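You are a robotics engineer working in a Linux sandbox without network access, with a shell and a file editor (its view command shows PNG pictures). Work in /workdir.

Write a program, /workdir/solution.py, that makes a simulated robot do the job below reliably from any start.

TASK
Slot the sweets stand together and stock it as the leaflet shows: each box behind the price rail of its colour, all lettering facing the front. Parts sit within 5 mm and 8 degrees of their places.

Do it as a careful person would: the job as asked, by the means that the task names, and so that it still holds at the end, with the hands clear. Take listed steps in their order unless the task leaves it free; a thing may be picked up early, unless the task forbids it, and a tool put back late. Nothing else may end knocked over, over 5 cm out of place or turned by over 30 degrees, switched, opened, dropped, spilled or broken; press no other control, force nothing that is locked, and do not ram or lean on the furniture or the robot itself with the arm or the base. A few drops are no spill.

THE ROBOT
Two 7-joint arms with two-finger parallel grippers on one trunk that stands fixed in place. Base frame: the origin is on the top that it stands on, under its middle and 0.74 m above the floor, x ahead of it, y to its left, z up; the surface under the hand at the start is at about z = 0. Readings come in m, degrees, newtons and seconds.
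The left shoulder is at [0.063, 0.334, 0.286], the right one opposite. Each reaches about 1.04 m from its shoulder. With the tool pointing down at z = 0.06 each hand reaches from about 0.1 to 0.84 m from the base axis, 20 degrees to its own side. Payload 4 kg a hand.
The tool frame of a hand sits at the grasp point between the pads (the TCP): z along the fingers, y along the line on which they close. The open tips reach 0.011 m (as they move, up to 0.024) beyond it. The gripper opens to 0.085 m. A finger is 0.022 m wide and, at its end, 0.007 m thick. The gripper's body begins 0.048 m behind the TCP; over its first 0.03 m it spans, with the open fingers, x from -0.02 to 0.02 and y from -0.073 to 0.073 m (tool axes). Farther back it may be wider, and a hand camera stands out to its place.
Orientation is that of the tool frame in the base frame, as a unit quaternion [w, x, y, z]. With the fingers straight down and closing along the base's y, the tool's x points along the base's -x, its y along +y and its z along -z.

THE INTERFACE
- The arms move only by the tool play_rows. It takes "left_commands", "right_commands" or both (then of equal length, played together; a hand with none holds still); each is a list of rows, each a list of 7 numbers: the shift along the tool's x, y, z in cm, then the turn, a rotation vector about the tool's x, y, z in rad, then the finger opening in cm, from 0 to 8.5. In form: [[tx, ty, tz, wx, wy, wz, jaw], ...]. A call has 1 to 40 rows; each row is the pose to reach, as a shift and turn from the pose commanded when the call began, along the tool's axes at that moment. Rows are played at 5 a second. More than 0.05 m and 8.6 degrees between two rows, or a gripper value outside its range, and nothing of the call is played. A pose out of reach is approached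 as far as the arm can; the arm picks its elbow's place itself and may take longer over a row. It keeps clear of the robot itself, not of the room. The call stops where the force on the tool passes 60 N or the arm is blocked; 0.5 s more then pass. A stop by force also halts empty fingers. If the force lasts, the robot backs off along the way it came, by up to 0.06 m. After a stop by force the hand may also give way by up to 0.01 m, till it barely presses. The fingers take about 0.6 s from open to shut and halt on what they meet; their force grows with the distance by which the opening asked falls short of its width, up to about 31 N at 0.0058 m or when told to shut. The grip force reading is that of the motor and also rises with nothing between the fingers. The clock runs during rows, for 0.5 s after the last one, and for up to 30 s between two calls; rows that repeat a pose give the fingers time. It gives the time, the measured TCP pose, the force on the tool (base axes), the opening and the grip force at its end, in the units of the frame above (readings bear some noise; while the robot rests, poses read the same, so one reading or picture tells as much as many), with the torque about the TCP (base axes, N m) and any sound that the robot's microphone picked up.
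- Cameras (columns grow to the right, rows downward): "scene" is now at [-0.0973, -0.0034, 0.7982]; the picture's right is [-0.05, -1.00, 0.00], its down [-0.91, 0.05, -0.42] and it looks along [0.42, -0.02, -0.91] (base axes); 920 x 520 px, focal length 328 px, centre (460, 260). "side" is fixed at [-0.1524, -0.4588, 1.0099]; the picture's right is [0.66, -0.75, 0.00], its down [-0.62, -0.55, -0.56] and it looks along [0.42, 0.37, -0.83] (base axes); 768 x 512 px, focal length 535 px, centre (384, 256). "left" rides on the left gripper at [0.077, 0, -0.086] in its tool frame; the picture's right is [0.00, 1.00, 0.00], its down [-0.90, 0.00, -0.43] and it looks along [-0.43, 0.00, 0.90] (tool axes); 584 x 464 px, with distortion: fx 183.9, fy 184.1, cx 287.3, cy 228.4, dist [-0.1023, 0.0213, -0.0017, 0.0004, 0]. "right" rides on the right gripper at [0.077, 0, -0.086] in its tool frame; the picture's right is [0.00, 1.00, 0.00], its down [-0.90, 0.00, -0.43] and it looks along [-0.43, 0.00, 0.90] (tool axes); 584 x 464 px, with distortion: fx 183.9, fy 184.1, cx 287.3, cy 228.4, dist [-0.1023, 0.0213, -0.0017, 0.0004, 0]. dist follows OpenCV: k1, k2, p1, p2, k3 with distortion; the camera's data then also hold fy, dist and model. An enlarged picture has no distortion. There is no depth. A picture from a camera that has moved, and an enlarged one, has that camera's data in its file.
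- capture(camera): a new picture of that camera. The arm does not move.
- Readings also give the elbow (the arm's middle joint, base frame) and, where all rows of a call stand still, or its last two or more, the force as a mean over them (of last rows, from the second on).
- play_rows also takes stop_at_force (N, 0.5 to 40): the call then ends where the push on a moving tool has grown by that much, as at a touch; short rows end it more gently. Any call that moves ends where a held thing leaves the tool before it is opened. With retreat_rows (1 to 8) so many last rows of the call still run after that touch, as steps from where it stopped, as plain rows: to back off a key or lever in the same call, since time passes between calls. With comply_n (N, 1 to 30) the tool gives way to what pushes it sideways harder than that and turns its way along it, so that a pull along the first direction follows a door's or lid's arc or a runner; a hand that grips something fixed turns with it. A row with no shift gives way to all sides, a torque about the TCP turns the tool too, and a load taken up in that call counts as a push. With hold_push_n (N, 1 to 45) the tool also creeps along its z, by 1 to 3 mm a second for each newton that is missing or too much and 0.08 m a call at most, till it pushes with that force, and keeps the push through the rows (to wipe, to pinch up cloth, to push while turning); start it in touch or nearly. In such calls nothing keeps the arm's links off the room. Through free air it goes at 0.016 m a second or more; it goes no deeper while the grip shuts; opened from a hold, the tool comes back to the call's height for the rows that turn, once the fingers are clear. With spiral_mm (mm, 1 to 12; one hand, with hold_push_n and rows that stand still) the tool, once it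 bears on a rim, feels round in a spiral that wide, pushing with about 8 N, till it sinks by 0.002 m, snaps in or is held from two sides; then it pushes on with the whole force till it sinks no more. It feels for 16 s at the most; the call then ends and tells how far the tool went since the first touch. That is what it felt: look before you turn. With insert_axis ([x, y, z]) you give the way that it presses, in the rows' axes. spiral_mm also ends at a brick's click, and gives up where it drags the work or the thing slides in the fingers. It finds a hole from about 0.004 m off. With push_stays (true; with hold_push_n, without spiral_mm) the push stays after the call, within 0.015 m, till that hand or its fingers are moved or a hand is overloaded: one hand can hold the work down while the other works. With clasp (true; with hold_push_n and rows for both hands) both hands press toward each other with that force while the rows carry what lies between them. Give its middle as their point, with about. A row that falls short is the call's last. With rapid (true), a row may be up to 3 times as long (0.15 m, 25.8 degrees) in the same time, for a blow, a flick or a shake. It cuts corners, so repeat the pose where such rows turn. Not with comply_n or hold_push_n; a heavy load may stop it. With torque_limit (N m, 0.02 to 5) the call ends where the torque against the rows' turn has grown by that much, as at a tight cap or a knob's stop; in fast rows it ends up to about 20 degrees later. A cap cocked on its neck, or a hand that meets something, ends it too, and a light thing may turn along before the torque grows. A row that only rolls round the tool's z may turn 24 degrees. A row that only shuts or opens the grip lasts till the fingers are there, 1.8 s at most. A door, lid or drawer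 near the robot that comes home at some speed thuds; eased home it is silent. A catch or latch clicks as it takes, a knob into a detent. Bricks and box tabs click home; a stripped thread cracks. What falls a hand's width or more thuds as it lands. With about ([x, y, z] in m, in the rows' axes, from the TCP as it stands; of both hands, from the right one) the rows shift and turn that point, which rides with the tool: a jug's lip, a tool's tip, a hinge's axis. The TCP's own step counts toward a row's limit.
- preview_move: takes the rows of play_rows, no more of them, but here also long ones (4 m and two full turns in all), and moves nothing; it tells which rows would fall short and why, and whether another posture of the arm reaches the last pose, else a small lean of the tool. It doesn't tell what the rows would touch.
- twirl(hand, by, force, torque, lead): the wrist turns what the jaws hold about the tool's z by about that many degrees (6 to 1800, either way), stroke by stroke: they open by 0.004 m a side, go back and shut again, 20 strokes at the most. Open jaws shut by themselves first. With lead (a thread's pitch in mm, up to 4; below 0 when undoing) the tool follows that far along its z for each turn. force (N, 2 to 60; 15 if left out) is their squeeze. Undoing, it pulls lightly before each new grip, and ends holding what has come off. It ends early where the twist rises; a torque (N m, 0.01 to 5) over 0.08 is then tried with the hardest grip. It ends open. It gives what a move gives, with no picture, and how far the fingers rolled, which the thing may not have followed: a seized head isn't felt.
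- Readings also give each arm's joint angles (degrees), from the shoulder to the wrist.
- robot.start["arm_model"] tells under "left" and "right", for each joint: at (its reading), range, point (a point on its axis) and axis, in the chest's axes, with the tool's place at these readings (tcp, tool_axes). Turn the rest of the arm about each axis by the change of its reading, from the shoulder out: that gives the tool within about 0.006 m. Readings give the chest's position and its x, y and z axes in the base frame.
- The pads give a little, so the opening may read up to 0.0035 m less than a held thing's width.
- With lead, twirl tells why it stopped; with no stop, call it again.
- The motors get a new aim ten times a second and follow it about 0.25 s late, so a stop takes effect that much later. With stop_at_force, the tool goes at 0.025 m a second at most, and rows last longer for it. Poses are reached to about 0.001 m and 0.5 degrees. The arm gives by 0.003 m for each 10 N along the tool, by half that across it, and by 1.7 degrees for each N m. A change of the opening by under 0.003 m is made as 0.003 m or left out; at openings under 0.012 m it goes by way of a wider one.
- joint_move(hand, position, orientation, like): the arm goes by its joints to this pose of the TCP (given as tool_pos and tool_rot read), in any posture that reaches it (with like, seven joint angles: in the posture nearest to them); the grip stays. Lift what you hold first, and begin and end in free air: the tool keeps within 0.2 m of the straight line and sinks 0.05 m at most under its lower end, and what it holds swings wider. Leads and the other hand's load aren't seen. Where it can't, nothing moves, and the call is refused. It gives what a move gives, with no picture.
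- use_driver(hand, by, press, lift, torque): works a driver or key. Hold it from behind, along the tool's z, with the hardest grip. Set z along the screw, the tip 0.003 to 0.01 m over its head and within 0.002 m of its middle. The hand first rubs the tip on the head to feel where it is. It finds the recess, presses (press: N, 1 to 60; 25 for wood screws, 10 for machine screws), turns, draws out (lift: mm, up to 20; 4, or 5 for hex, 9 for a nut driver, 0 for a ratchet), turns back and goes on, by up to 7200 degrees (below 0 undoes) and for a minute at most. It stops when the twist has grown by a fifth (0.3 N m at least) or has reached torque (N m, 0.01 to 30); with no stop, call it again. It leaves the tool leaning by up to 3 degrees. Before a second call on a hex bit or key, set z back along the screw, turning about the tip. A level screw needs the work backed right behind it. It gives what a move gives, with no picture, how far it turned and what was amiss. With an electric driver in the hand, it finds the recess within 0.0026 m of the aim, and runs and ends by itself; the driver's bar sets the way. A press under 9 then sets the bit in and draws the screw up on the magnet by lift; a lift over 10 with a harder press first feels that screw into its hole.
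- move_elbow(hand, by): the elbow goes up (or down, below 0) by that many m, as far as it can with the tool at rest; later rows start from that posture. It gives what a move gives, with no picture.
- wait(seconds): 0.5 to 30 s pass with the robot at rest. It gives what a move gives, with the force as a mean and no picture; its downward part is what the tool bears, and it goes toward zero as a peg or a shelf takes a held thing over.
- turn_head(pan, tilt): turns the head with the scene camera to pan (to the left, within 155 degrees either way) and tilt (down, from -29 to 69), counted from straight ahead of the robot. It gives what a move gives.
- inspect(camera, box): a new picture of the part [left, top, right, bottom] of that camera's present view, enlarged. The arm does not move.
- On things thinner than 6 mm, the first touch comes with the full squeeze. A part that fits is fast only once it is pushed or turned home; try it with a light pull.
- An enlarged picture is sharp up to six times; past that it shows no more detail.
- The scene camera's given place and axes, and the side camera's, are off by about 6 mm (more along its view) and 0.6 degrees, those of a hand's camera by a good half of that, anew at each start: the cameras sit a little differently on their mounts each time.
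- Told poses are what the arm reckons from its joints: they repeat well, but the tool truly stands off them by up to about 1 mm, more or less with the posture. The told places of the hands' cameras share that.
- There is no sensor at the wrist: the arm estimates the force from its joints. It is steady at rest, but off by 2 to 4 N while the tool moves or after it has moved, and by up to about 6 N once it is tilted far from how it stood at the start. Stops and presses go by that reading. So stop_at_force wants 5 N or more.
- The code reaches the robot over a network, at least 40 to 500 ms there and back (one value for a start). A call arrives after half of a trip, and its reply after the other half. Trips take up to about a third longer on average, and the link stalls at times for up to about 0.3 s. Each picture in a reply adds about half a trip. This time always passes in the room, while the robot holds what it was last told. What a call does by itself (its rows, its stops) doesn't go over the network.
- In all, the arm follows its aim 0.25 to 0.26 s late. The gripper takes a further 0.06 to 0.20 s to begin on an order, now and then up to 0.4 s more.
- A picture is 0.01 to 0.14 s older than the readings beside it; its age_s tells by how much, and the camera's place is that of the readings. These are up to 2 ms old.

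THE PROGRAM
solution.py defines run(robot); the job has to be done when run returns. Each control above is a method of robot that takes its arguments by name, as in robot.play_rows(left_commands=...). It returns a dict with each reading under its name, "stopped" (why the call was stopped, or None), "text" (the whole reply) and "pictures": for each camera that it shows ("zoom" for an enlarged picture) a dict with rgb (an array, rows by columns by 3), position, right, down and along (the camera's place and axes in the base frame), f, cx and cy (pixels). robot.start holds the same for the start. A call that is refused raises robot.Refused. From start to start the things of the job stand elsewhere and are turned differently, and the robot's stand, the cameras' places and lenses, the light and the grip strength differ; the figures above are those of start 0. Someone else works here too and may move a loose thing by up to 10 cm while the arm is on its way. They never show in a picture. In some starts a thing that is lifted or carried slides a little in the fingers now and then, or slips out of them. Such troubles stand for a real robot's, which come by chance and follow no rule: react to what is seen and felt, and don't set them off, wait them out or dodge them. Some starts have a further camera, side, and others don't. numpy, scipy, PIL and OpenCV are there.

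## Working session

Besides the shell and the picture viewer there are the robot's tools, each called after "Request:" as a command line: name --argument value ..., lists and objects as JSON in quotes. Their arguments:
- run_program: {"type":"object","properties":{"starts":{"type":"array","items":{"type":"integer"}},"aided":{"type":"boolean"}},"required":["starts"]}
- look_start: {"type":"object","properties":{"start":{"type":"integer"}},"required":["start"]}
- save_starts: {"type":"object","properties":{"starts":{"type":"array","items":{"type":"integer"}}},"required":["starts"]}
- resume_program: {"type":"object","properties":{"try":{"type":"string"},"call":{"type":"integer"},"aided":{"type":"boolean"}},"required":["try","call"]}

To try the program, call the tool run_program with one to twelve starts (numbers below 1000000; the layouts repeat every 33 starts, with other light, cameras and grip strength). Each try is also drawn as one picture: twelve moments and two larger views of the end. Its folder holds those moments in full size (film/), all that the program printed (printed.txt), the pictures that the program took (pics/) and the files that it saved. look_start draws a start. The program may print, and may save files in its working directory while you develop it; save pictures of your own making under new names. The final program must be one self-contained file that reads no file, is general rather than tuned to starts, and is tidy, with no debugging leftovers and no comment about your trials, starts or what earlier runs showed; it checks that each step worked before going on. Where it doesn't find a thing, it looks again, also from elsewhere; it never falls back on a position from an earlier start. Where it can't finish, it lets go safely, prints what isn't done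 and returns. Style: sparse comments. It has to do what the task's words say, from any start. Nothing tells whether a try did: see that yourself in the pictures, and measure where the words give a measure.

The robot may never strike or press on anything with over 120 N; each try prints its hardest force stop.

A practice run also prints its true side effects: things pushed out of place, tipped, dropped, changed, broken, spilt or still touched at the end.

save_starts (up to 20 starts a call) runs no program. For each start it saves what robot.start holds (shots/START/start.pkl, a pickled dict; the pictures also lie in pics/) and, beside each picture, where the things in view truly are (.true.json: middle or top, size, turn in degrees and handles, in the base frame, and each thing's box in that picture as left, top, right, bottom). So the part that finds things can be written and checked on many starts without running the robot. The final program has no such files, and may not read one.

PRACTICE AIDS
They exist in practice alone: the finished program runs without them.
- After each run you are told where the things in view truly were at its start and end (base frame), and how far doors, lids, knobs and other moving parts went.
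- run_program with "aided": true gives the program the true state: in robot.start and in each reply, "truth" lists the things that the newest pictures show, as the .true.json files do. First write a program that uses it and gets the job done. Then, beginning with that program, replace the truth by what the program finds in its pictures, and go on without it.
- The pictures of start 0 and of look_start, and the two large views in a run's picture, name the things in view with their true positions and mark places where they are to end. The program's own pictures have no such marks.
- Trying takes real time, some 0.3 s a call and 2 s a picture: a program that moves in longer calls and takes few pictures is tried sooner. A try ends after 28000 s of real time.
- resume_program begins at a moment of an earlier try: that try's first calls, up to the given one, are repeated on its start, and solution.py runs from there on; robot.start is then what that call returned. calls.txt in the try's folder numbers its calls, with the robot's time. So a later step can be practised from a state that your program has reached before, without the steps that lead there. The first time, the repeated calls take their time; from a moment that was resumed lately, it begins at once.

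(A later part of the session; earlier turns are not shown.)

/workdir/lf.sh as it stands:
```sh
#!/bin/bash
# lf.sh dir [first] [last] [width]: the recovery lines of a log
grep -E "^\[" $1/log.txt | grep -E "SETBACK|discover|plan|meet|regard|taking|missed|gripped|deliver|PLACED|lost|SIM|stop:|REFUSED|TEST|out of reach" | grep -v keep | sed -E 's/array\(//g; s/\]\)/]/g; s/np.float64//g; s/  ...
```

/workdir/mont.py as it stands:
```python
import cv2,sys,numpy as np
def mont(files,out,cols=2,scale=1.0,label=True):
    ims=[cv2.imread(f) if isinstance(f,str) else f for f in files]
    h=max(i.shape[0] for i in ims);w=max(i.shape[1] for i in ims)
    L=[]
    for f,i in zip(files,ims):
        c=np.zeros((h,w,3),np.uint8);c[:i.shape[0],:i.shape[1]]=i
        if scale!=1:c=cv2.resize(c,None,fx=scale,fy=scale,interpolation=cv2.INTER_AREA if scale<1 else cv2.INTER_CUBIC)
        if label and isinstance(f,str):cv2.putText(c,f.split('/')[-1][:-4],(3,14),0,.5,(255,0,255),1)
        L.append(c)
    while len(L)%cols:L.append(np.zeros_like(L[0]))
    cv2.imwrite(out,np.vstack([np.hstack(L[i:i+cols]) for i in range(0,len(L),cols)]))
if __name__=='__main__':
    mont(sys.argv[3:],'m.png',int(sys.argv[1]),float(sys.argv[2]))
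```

Request:
run_program --starts '[66,69,73,77]'

```text
start 66: the program ran to its end; ended at 1331 s after 737 calls; force stops 0; side effects: none; picture: runs/012_start66/film.png
truly, at the start (base frame, m): stepped side middle [0.318, -0.362, 0.106], turned -91.0 degrees; stepped side middle [0.362, -0.363, 0.106], turned -91.0 degrees; white shelf middle [0.218, 0.293, 0.018], turned -77.0 degrees; red price rail middle [0.186, -0.361, 0.023], turned -91.0 degrees; toffee box middle [0.196, -0.012, 0.028], turned -63.0 degrees; toffee box middle [0.111, -0.183, 0.028], turned 90.0 degrees; toffee box middle [0.093, 0.033, 0.028], turned -108.0 degrees; white shelf middle [0.305, 0.283, 0.018], turned 96.0 degrees; green price rail middle [0.23, -0.361, 0.023], turned -91.0 degrees; mint box middle [0.201, -0.134, 0.028], turned -83.0 degrees; mint box middle [0.197, 0.131, 0.028], turned -85.0 degrees; mint box middle [0.099, -0.104, 0.028], turned -110.0 degrees; white shelf middle [0.393, 0.333, 0.018], turned -77.0 degrees; blue price rail middle [0.142, -0.361, 0.023], turned -91.0 degrees; gum box middle [0.198, 0.056, 0.028], turned -89.0 degrees; gum box middle [0.108, -0.028, 0.028], turned -94.0 degrees
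truly, at the end (base frame, m): stepped side middle [0.368, -0.138, 0.11], turned 0.0 degrees; stepped side middle [0.368, 0.058, 0.11], turned 0.0 degrees; white shelf middle [0.296, -0.039, 0.046], turned -90.0 degrees; red price rail middle [0.275, -0.04, 0.057], turned -90.0 degrees; toffee box middle [0.301, -0.04, 0.074], turned -90.0 degrees; toffee box middle [0.301, 0.023, 0.074], turned 90.0 degrees; toffee box middle [0.302, -0.102, 0.074], turned -90.0 degrees; white shelf middle [0.356, -0.04, 0.082], turned -90.0 degrees; green price rail middle [0.335, -0.04, 0.093], turned -90.0 degrees; mint box middle [0.361, -0.04, 0.11], turned -91.0 degrees; mint box middle [0.362, 0.022, 0.11], turned -90.0 degrees; mint box middle [0.361, -0.101, 0.11], turned -90.0 degrees; white shelf middle [0.416, -0.04, 0.118], turned -90.0 degrees; blue price rail middle [0.395, -0.04, 0.129], turned -90.0 degrees; gum box middle [0.421, 0.022, 0.146], turned -90.0 degrees; gum box middle [0.422, -0.04, 0.146], turned 90.0 degrees
The stand is assembled and stocked.
sim 1331 s, real 3067 s, cpu 122

start 69: the program ran to its end; ended at 2281 s after 814 calls; force stops 0; side effects: none; picture: runs/012_start69/film.png
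truly, at the start (base frame, m): stepped side middle [0.408, -0.561, 0.106], turned -68.0 degrees; stepped side middle [0.449, -0.545, 0.106], turned -68.0 degrees; white shelf middle [0.177, 0.052, 0.013], turned -64.0 degrees; red price rail middle [0.285, -0.61, 0.023], turned -68.0 degrees; toffee box middle [0.26, -0.204, 0.028], turned -93.0 degrees; toffee box middle [0.181, -0.383, 0.028], turned -82.0 degrees; toffee box middle [0.121, -0.155, 0.028], turned -109.0 degrees; white shelf middle [0.321, 0.043, 0.018], turned -84.0 degrees; green price rail middle [0.326, -0.593, 0.023], turned -68.0 degrees; mint box middle [0.266, -0.368, 0.028], turned -102.0 degrees; mint box middle [0.177, -0.099, 0.028], turned -96.0 degrees; mint box middle [0.172, -0.289, 0.028], turned -109.0 degrees; white shelf middle [0.416, 0.087, 0.018], turned -67.0 degrees; blue price rail middle [0.244, -0.626, 0.023], turned -68.0 degrees; gum box middle [0.249, -0.138, 0.028], turned -82.0 degrees; gum box middle [0.18, -0.18, 0.028], turned 166.0 degrees
truly, at the end (base frame, m): stepped side middle [0.417, -0.338, 0.11], turned 0.0 degrees; stepped side middle [0.417, -0.145, 0.11], turned 0.0 degrees; white shelf middle [0.177, 0.052, 0.013], turned -64.0 degrees; red price rail middle [0.285, -0.61, 0.023], turned -68.0 degrees; toffee box middle [0.26, -0.204, 0.028], turned -93.0 degrees; toffee box middle [0.181, -0.383, 0.028], turned -82.0 degrees; toffee box middle [0.121, -0.155, 0.028], turned -109.0 degrees; white shelf middle [0.368, -0.054, 0.037], turned -106.0 degrees; green price rail middle [0.326, -0.593, 0.023], turned -68.0 degrees; mint box middle [0.266, -0.368, 0.028], turned -102.0 degrees; mint box middle [0.177, -0.099, 0.028], turned -96.0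 degrees; mint box middle [0.172, -0.289, 0.028], turned -109.0 degrees; white shelf middle [0.345, -0.24, 0.046], turned -90.0 degrees; blue price rail middle [0.244, -0.626, 0.023], turned -68.0 degrees; gum box middle [0.249, -0.138, 0.028], turned -82.0 degrees; gum box middle [0.18, -0.18, 0.028], turned 166.0 degrees
Not done: middle shelf, top shelf, header, blue rail, green rail, red rail, left blue box, middle blue box, right blue box, left green box, middle green box, right green box, left red box, middle red box, right red box. Last trouble: a green rail is not to be found.
sim 2281 s, real 4420 s, cpu 232

start 73: the program ran to its end; ended at 576 s after 257 calls; force stops 0; side effects: sweet shelf1 is still touched; picture: runs/012_start73/film.png
truly, at the start (base frame, m): stepped side middle [0.456, -0.251, 0.106], turned -94.0 degrees; stepped side middle [0.5, -0.253, 0.106], turned -94.0 degrees; white shelf middle [0.218, 0.369, 0.018], turned -70.0 degrees; red price rail middle [0.324, -0.243, 0.023], turned -94.0 degrees; toffee box middle [0.251, 0.08, 0.028], turned -4.0 degrees; toffee box middle [0.178, -0.157, 0.028], turned -46.0 degrees; toffee box middle [0.167, 0.21, 0.028], turned -68.0 degrees; white shelf middle [0.336, 0.445, 0.017], turned 93.0 degrees; green price rail middle [0.368, -0.245, 0.023], turned -94.0 degrees; mint box middle [0.242, -0.067, 0.028], turned -1.0 degrees; mint box middle [0.197, 0.125, 0.028], turned -101.0 degrees; mint box middle [0.192, -0.009, 0.028], turned -78.0 degrees; white shelf middle [0.441, 0.335, 0.018], turned -76.0 degrees; blue price rail middle [0.28, -0.24, 0.023], turned -94.0 degrees; gum box middle [0.264, 0.187, 0.028], turned -71.0 degrees; gum box middle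 [0.142, 0.08, 0.028], turned -81.0 degrees
truly, at the end (base frame, m): stepped side middle [0.417, -0.038, 0.11], turned 0.0 degrees; stepped side middle [0.418, 0.158, 0.11], turned 0.0 degrees; white shelf middle [0.345, 0.06, 0.046], turned -90.0 degrees; red price rail middle [0.324, -0.243, 0.023], turned -94.0 degrees; toffee box middle [0.251, 0.08, 0.028], turned -4.0 degrees; toffee box middle [0.178, -0.157, 0.028], turned -46.0 degrees; toffee box middle [0.167, 0.21, 0.028], turned -68.0 degrees; white shelf middle [0.267, -0.275, 0.609], turned -90.0 degrees; green price rail middle [0.368, -0.245, 0.023], turned -94.0 degrees; mint box middle [0.242, -0.067, 0.028], turned -1.0 degrees; mint box middle [0.197, 0.125, 0.028], turned -101.0 degrees; mint box middle [0.192, -0.009, 0.028], turned -78.0 degrees; white shelf middle [0.405, 0.06, 0.082], turned -90.0 degrees; blue price rail middle [0.28, -0.24, 0.023], turned -93.0 degrees; gum box middle [0.264, 0.187, 0.028], turned -71.0 degrees; gum box middle [0.142, 0.08, 0.028], turned -81.0 degrees
Not done: top shelf, header, blue rail, green rail, red rail, left blue box, middle blue box, right blue box, left green box, middle green box, right green box, left red box, middle red box, right red box. Last trouble: there is no place to put the white shelf down.
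sim 576 s, real 1238 s, cpu 97

start 77: the program ran to its end; ended at 206 s after 108 calls; force stops 0; side effects: none; picture: runs/012_start77/film.png
truly, at the start (base frame, m): stepped side middle [0.368, -0.31, 0.106], turned -103.0 degrees; stepped side middle [0.41, -0.32, 0.106], turned -103.0 degrees; white shelf middle [0.208, 0.359, 0.018], turned -63.0 degrees; red price rail middle [0.239, -0.28, 0.023], turned -103.0 degrees; toffee box middle [0.253, 0.094, 0.028], turned 88.0 degrees; toffee box middle [0.105, 0.043, 0.028], turned -102.0 degrees; toffee box middle [0.11, 0.103, 0.028], turned -169.0 degrees; white shelf middle [0.331, 0.322, 0.018], turned -89.0 degrees; green price rail middle [0.282, -0.29, 0.023], turned -103.0 degrees; mint box middle [0.234, -0.088, 0.028], turned -109.0 degrees; mint box middle [0.198, 0.147, 0.028], turned -87.0 degrees; mint box middle [0.182, -0.032, 0.028], turned -94.0 degrees; white shelf middle [0.421, 0.324, 0.018], turned -89.0 degrees; blue price rail middle [0.196, -0.27, 0.023], turned -103.0 degrees; gum box middle [0.25, 0.151, 0.028], turned -93.0 degrees; gum box middle [0.193, 0.04, 0.028], turned -98.0 degrees
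truly, at the end (base frame, m): stepped side middle [0.416, 0.158, 0.11], turned 0.0 degrees; stepped side middle [0.545, -0.361, 0.004], turned -101.0 degrees; white shelf middle [0.208, 0.359, 0.018], turned -63.0 degrees; red price rail middle [0.239, -0.28, 0.023], turned -103.0 degrees; toffee box middle [0.253, 0.094, 0.028], turned 88.0 degrees; toffee box middle [0.105, 0.043, 0.028], turned -102.0 degrees; toffee box middle [0.11, 0.103, 0.028], turned -169.0 degrees; white shelf middle [0.331, 0.322, 0.018], turned -89.0 degrees; green price rail middle [0.282, -0.29, 0.023], turned -103.0 degrees; mint box middle [0.234, -0.088, 0.028], turned -109.0 degrees; mint box middle [0.198, 0.147, 0.028], turned -87.0 degrees; mint box middle [0.182, -0.032, 0.028], turned -94.0 degrees; white shelf middle [0.421, 0.324, 0.018], turned -89.0 degrees; blue price rail middle [0.196, -0.27, 0.023], turned -103.0 degrees; gum box middle [0.25, 0.151, 0.028], turned -93.0 degrees; gum box middle [0.193, 0.04, 0.028], turned -98.0 degrees
Not done: right side, lowest shelf, middle shelf, top shelf, header, blue rail, green rail, red rail, left blue box, middle blue box, right blue box, left green box, middle green box, right green box, left red box, middle red box, right red box. 
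sim 199 s, real 553 s, cpu 38
```

```bash
cd /workdir && ./lf.sh runs/012_start66 1 400 130 | grep -vE "PLACED|deliver|gripped|plan (left|right|middle) (blue|green|red)" | head -70
```

```text
[26] plan left side right cost 8.1 at [363 -361 5 0 0 -90] G [23 0 99] [0.26 0 -0.97] [-1 0 -0.3] 8 24 0 25 
[48] plan right side right cost 12.7 at [318 -361 5 0 0 -91] G [28 0 101] [0.26 0 -0.97] [-1 0 -0.3] 8 24 0 25 
[57] TEST drop tan side 0.51 [357 -270 167]
[59] SETBACK the tan side slipped out of the right hand
[61] lost tan side [354 -260 171]
[68] discover side tan [([449, -183, 26], (0.4), 260), ([585, -436, 97], (0.09), 19)]
[68] discover side tan [([378, -224, 7], (0.24), 38), ([540, -363, 154], (0.15), 35)]
[74] discover side tan [([204, 620, 158], (0.09), 15), ([163, 517, 213], (0.08), 20)]
[74] discover side tan [([226, 609, 171], (0.08), 19), ([164, 504, 195], (0.03), 8)]
[83] discover side tan [([453, -185, 15], (0.67), 409), ([408, -232, 104], (0.14), 77)]
[89] discover side tan [([444, -187, 14], (0.18), 95), ([453, -185, 15], (0.81), 531)]
[91] plan right side left cost 14.4 at [376 -249 21 -85 43 -36] G [-35 -14 33] [0 1 0] [1 0 0] 66 80 0 25 RELAY
[101] meet 70 2.4 [19 2 0 113 -54 39 -149] [-3 -6 0 105 -49 79 31]
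[102] REFUSED joint_move it found no way there; nothing moved
[105] taking [28 0 101] [0.26 0 -0.97] [-1 0 -0.3] 8
[107] regard [-0.67 -0.16 1 -0.21 0.24 0.06] [-0.01 0.74 -2.34 -0.02 -0.17 0.13] [0.87 118 0.89 172.52]
[128] plan lowest shelf right cost 2.0 at [218 295 11 0 0 13] G [0 0 18] [0 0 -1] [0 1 0] 56 70 0 25 
[148] plan middle shelf right cost 3.9 at [306 285 11 0 0 -173] G [0 0 18] [0 0 -1] [0 -1 0] 56 70 0 25 
[169] plan top shelf right cost 5.8 at [394 335 11 -0 -0 13] G [0 -5 19] [0 0.26 -0.97] [0 1 0.3] 56 70 0 25 
[179] TEST drop white shelf 0.17 [393 335 178]
[181] SETBACK the white shelf slipped out of the right hand
[183] lost white shelf [388 356 183]
[191] discover shelf white [([575, 387, 67], (0.12), 23), ([354, 325, 19], (0.79), 166), ([581, 219, 91], (0.29), 46)]
[197] discover shelf white [([355, 324, 18], (0.87), 181), ([487, 312, 98], (0.32), 63), ([481, 398, 152], (0.18), 16)]
[199] plan top shelf right cost 5.5 at [355 324 24 -179 -20 -1] G [0 24 -9] [0 0 1] [0 -1 0] 56 70 0 25 RELAY
[209] meet 227 2.1 [1 31 0 122 -89 93 29] [-18 31 0 120 -76 95 -152]
[212] taking [0 -18 18] [0 0 -1] [0 1 0] 56
[214] regard [-0.95 -0.3 -1.38 0.27 -0.14 -0.46] [-0.22 0.68 -0.65 0.01 0.03 0.14] [0.11 2.6 0.62 127.79]
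[214] regard [-1.37 -0.2 -2.15 0.38 -0.7 -0.26] [-0.18 0.58 -0.76 0.01 0.03 -0.07] [0.09 7.92 0.98 50.94]
[214] regard [-0.91 -0.05 -1.34 0.49 -0.74 -0.34] [-0.65 0.42 -1.55 0 0.07 -0.01] [0.09 8.66 0.98 50.96]
[214] regard [-0.95 -0.28 -1.39 0.41 -0.13 -0.47] [-0.22 0.75 -0.62 0.02 0.02 0.13] [0.11 2.61 1 200.2 ]
[216] meet 229 1.3 [1 30 0 122 -89 93 28] [-18 31 0 119 -76 95 28]
[217] taking [0 18 18] [0 0 -1] [0 1 0] 56
[219] regard [-0.14 -0.48 0.3 0.24 0.32 -0.25] [-0.01 0.37 -0.6 0.02 0.05 0.21] [0.11 2.42 0.91 187.81]
[219] regard [-0.34 -0.33 0.56 -0.27 -0.02 -0.09] [0.01 0.23 -0.88 -0 0.06 0.1 ] [0.08 7.72 0.64 33.45]
[219] regard [-0.51 -0.34 0.4 -0.15 0.06 -0.13] [0.19 0.27 -0.77 -0 0.04 0.11] [0.09 8.21 0.64 33.25]
[219] regard [-0.22 -0.48 0.17 -0.01 0.37 -0.3 ] [-0.03 0.21 -0.64 0.01 0.06 0.18] [0.14 3.25 0.58 114.67]
[239] plan header left cost 3.9 at [276 -360 4 0 -3 -1] G [0 6 51] [0 -0.26 -0.97] [0 -1 0.3] 5 22 0 25 
[249] TEST drop yellow header 0.38 [367 -282 185]
[251] SETBACK the yellow header slipped out of the left hand
[253] lost yellow header [373 -286 189]
[263] discover header yellow [([314, -281, 19], (0.73), 231)]
[269] discover header yellow [([315, -281, 19], (0.77), 259)]
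[271] plan header left cost 11.2 at [346 -276 19 7 -90 7] G [16 24 31] [-1 0 0] [0 -1 0] 62 76 0 25 RELAY
[281] meet 57 2.3 [12 29 0 97 -54 95 -9] [-22 36 -40 80 -32 91 143]
[284] taking [0 -30 52] [0 0 -1] [0 1 0] 5
[286] regard [-0.25 0.81 0.32 -0.17 0.43 0.31] [-0.47 -0.03 -1.85 0.01 0.07 -0 ] [0.79 38 0.83 39.62]
[300] stop: play_rows stopped in row 10 (right hand): the force on the tool changed by as much as was asked; the commanded pose no
[307] stop: play_rows stopped in row 11 (right hand): the force on the tool changed by as much as was asked; the commanded pose no
[313] stop: play_rows stopped in row 12 (right hand): the force on the tool changed by as much as was asked; the commanded pose no
[319] stop: play_rows stopped in row 12 (right hand): the force on the tool changed by as much as was asked; the commanded pose no
[325] stop: play_rows stopped in row 13 (right hand): the force on the tool changed by as much as was asked; the commanded pose no
[331] stop: play_rows stopped in row 12 (right hand): the force on the tool changed by as much as was asked; the commanded pose no
[345] plan blue rail left cost 29.7 at [146 -362 10 0 2 -0] G [0 89 35] [0 -0.71 -0.71] [0 0.7 -0.7] 4 20 0 25 
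[367] plan green rail left cost 9.5 at [234 -363 9 0 -1 -1] G [0 20 36] [0 0 -1] [0 -1 0] 4 20 0 25 
[386] plan red rail left cost 10.6 at [189 -361 10 0 3 -1] G [0 20 36] [0 0 -1] [0 -1 0] 4 20 0 25 
[395] TEST drop red rail 0.32 [227 -302 100]
[397] SETBACK the red rail slipped out of the left hand
[399] lost red rail [244 -313 105]
[408] discover rail red [([225, -303, 34], (0.84), 132)]
[414] discover rail red [([226, -304, 29], (0.85), 139)]
[416] plan red rail left cost 4.9 at [226 -304 16 0 -0 -3] G [0 0 36] [0 0 -1] [0 -1 0] 4 20 0 25 
[448] TEST drop blue box 0.2 [217 65 105]
[450] SETBACK the blue box slipped out of the right hand
[452] lost blue box [224 63 110]
[463] discover box blue [([221, 64, 28], (0.72), 81), ([218, 63, 34], (0.44), 37)]
[469] discover box blue [([220, 64, 27], (0.36), 38)]
[475] discover box blue [([221, 64, 28], (0.85), 107)]
[481] discover box blue [([223, 62, 40], (0.31), 31)]
[489] discover box blue []
```

```bash
cd /workdir && ./lf.sh runs/012_start77 4 40 130; echo; ./lf.sh runs/012_start73 1 400 130 | tail -32 | head -24
```

```text
[37] SETBACK the tan side slipped out of the right hand
[39] lost tan side [430 -331 271]
[48] discover side tan [([541, -360, 8], (0.58), 333), ([668, -279, 98], (0.32), 106), ([399, -324, 57], (0.1), 44)]
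[58] discover side tan [([545, -361, 4], (0.81), 504), ([477, -330, 101], (0.32), 104), ([486, -351, 99], (0.05), 19)]
[61] plan left side right cost 5.2 at [367 -310 6 0 0 -103] G [28 0 101] [0.26 0 -0.97] [-1 0 -0.3] 8 24 0 25 
[68] gripped 8.2 [-1.5 -1.9 0.8] [0.14 -0.05 0.09 -0.04 0.22 0.07]
[73] deliver [0.8 0.2 8 0 ]
[89] PLACED left side [-0.44 0.37 -0.78 -0.01 0.1 0.08] 0.71
[89] SETBACK there is no way to bring the right side to its place
[94] SETBACK there is no way to bring the right side to its place
[96] SETBACK there is no way to bring the right side to its place
[98] SETBACK there is no way to bring the right side to its place
[100] SETBACK there is no way to bring the right side to its place
[102] SETBACK there is no way to bring the right side to its place
[104] SETBACK there is no way to bring the right side to its place
[106] SETBACK there is no way to bring the right side to its place

[191] gripped 56.0 [-1 2.2 0.8] [-0.36 -0.33 -0.28 0.11 0.16 0.07]
[193] TEST drop white shelf 0.56 [334 253 259]
[195] SETBACK the white shelf slipped out of the left hand
[197] lost white shelf [345 257 263]
[204] discover shelf white [([573, 448, 64], (0.34), 60), ([384, 245, 6], (0.49), 266), ([486, 359, 173], (0.29), 46)]
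[204] discover shelf white [([588, 444, 42], (0.29), 51), ([500, 239, 25], (0.35), 73), ([510, 323, 140], (0.28), 50)]
[210] discover shelf white [([553, 488, 33], (0.35), 56), ([541, 464, 47], (0.34), 51), ([496, 399, 137], (0.37), 63)]
[210] discover shelf white [([543, 454, 42], (0.41), 63), ([550, 506, 52], (0.46), 71), ([500, 384, 144], (0.24), 35)]
[216] discover shelf white [([370, -575, 154], (0.02), 5), ([508, -251, 240], (0.39), 28), ([576, -299, 114], (0.52), 48)]
[216] discover shelf white [([374, -583, 148], (0.01), 3), ([515, -255, 238], (0.3), 18), ([562, -273, 121], (0.55), 49)]
[218] REFUSED joint_move it found no way there; nothing moved
[225] discover shelf white [([409, 245, 32], (0.48), 91), ([-70, 303, 70], (0.03), 3), ([373, 205, 215], (0.35), 56)]
[225] discover shelf white [([401, 245, 6], (0.78), 471), ([-53, 311, 95], (0.02), 3), ([375, 198, 208], (0.39), 52)]
[231] discover shelf white [([454, 244, 6], (0.51), 109), ([524, 240, 21], (0.28), 51), ([449, 249, 173], (0.24), 17)]
[233] plan top shelf right cost 5.0 at [454 244 12 128 126 0] G [0 0 -9] [0 0 1] [0 -1 0] 56 70 0 25 RELAY
[242] gripped 56.0 [-0.1 -0.9 4.1] [-0.03 -0.01 -0.58 -0.12 0.01 -0.2 ]
[244] meet 202 2.8 [5 31 0 122 -96 85 35] [-35 35 -20 115 -67 93 -150]
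[249] taking [0 36 18] [0 0 -1] [0 1 0] 56
[251] regard [0.27 -0.35 -1.07 -0.1 0.61 -0.04] [-0.01 -0.83 -0.01 0 -0 0.01] [0.04 1.29 0.2 35.72]
[251] regard [-9.62 0.27 0.76 0.64 0.58 0.26] [-0.08 -1.55 -0.86 0.02 0.03 -0.13] [0.54 48.45 0.44 23.13]
[251] regard [-0.09 -0.95 -0.16 -0.63 -0.21 -0.13] [-0.07 -0.28 -0.99 0 0.04 0.14] [0.21 19.41 0.49 25.66]
[251] regard [0.94 -0.28 -1.34 -0.17 0.28 -0.06] [0.22 -0.87 -0.05 0.01 -0 0.01] [0.09 2.77 0.17 31.75]
[252] SETBACK the white shelf cannot be passed to the left hand
[252] SETBACK there is no place to put the white shelf down
```

```bash
cd /workdir && ls runs/012_start73/ | grep -E "discover|regard" | tr '\n' ' '; python3 mont.py 3 .7 $(ls runs/012_start73/k*_204_discover.jpg | head -3) $(ls runs/012_start73/k*_231_discover.jpg) $(ls runs/012_start73/k*_251_regard.jpg)
```

```text
k013_046_discover.jpg k014_046_discover.jpg k015_046_discover.jpg k016_052_discover.jpg k017_052_discover.jpg k018_052_discover.jpg k021_064_discover.jpg k022_064_discover.jpg k023_064_discover.jpg k024_070_discover.jpg k025_070_discover.jpg k026_070_discover.jpg k029_088_regard.jpg k030_088_regard.jpg k054_204_discover.jpg k055_204_discover.jpg k056_204_discover.jpg k057_204_discover.jpg k058_204_discover.jpg k059_204_discover.jpg k060_210_discover.jpg k061_210_discover.jpg k062_210_discover.jpg k063_210_discover.jpg k064_210_discover.jpg k065_210_discover.jpg k066_216_discover.jpg k067_216_discover.jpg k068_216_discover.jpg k069_216_discover.jpg k070_216_discover.jpg k071_216_discover.jpg k072_225_discover.jpg k073_225_discover.jpg k074_225_discover.jpg k075_225_discover.jpg k076_225_discover.jpg k077_225_discover.jpg k078_231_discover.jpg k079_231_discover.jpg k080_231_discover.jpg k083_251_regard.jpg k084_251_regard.jpg 
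```

View /workdir/m.png

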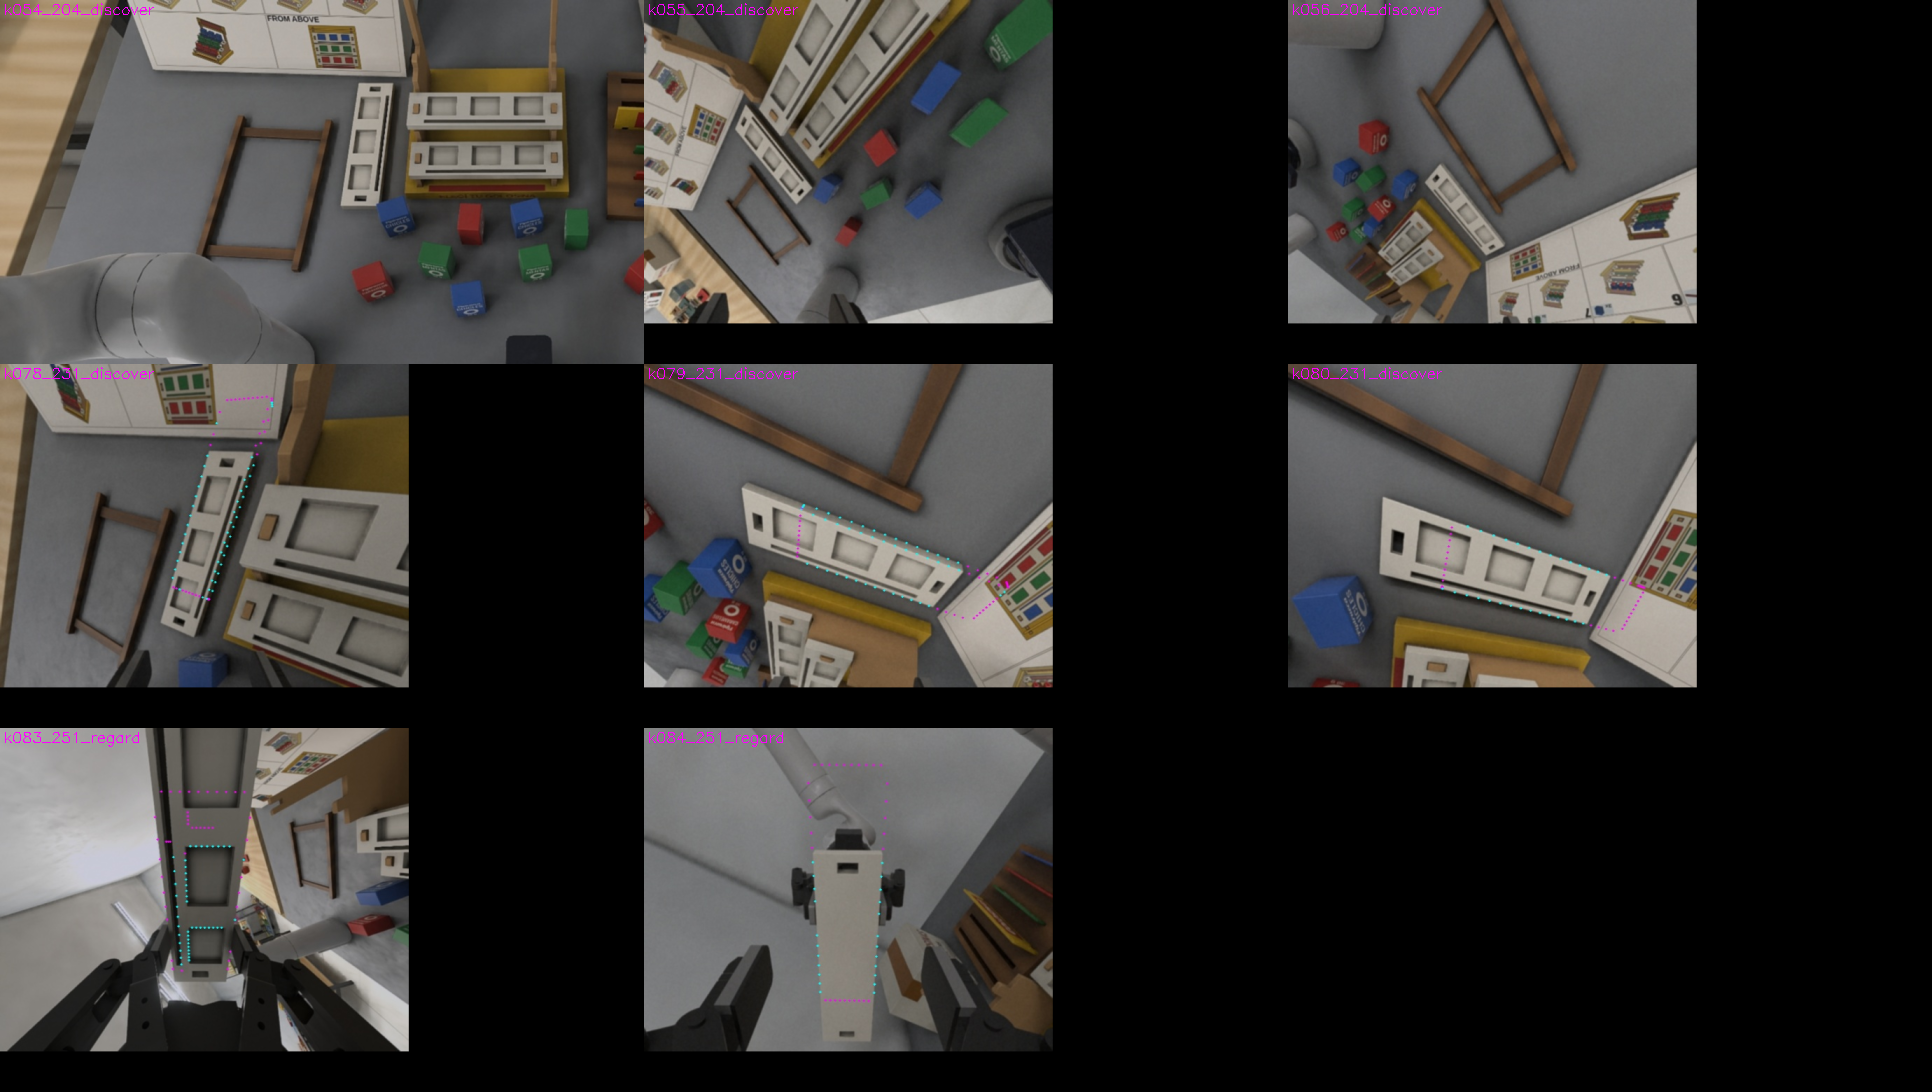

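```bash
cd /workdir && ./lf.sh runs/012_start69 1 400 140 | grep -vE "PLACED|deliver|gripped|regard|meet|taking" | sed -n '9,30p'; python3 mont.py 3 .7 $(ls runs/012_start77/k*_048_discover.jpg | head -2) $(ls runs/012_start77/k*_058_discover.jpg | head -1) $(ls runs/012_start66/k*_469_discover.jpg)
```

```text
[77] plan right side right cost 9.9 at [439 -464 1 -25 17 -67] G [28 0 101] [0.26 0 -0.97] [-1 0 -0.3] 8 24 0 25 
[102] plan lowest shelf left cost 1.8 at [418 90 11 -1 -0 21] G [0 0 18] [0 0 -1] [0 1 0] 56 70 0 25 
[123] plan middle shelf left cost 2.1 at [320 43 11 0 0 6] G [0 0 18] [0 0 -1] [0 1 0] 56 70 0 25 
[134] TEST drop white shelf 0.39 [373 -57 150]
[136] SETBACK the white shelf slipped out of the left hand
[138] lost white shelf [369 -59 156]
[145] discover shelf white [([589, 162, 63], (0.33), 49), ([368, -90, 32], (0.51), 74), ([259, -38, 206], (0.37), 166)]
[151] discover shelf white [([367, -77, 33], (0.33), 48), ([342, 27, 184], (0.29), 8), ([286, -31, 163], (0.44), 22)]
[157] discover shelf white [([541, 167, 44], (0.42), 53), ([368, -53, 37], (0.97), 576), ([558, 231, 105], (0.45), 43)]
[164] discover shelf white [([367, -87, 22], (0.34), 43), ([392, 2, 211], (0.55), 33), ([363, -88, 178], (0.29), 42)]
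[170] discover shelf white [([233, -900, 142], (0.02), 3), ([512, -457, 251], (0.19), 15)]
[170] discover shelf white [([261, -904, 135], (0.01), 2), ([497, -477, 262], (0.23), 16)]
[178] discover shelf white [([369, -53, 37], (0.98), 576), ([253, -39, 227], (0.45), 35), ([337, -47, 63], (0.33), 73)]
[186] discover shelf white [([362, -73, 30], (0.31), 44)]
[195] discover shelf white [([-173, 168, 34], (0.02), 3), ([-87, 510, 43], (0.07), 9), ([-159, 171, 147], (0.02), 4)]
[195] discover shelf white [([-185, 179, 25], (0.06), 9), ([-79, 550, 64], (0.07), 8), ([-160, 164, 125], (0.03), 4)]
[202] discover shelf white [([-160, -862, 75], (0.04), 7), ([-144, -555, 22], (0.05), 8), ([-163, -521, 28], (0.05), 7)]
[202] discover shelf white [([-138, -846, 81], (0.07), 11), ([-138, -541, 57], (0.05), 9), ([-172, -518, 39], (0.07), 11)]
[208] discover shelf white [([624, 217, 50], (0.14), 30), ([368, -53, 38], (0.96), 582), ([490, 121, 185], (0.29), 50)]
[216] discover shelf white [([359, -99, 35], (0.29), 38)]
[223] discover shelf white [([530, -860, 132], (0.03), 3), ([576, -591, 104], (0.33), 69), ([535, -702, 191], (0.14), 26)]
[223] discover shelf white [([424, -838, 97], (0.02), 2), ([578, -592, 112], (0.28), 58), ([480, -708, 208], (0.08), 16)]
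```

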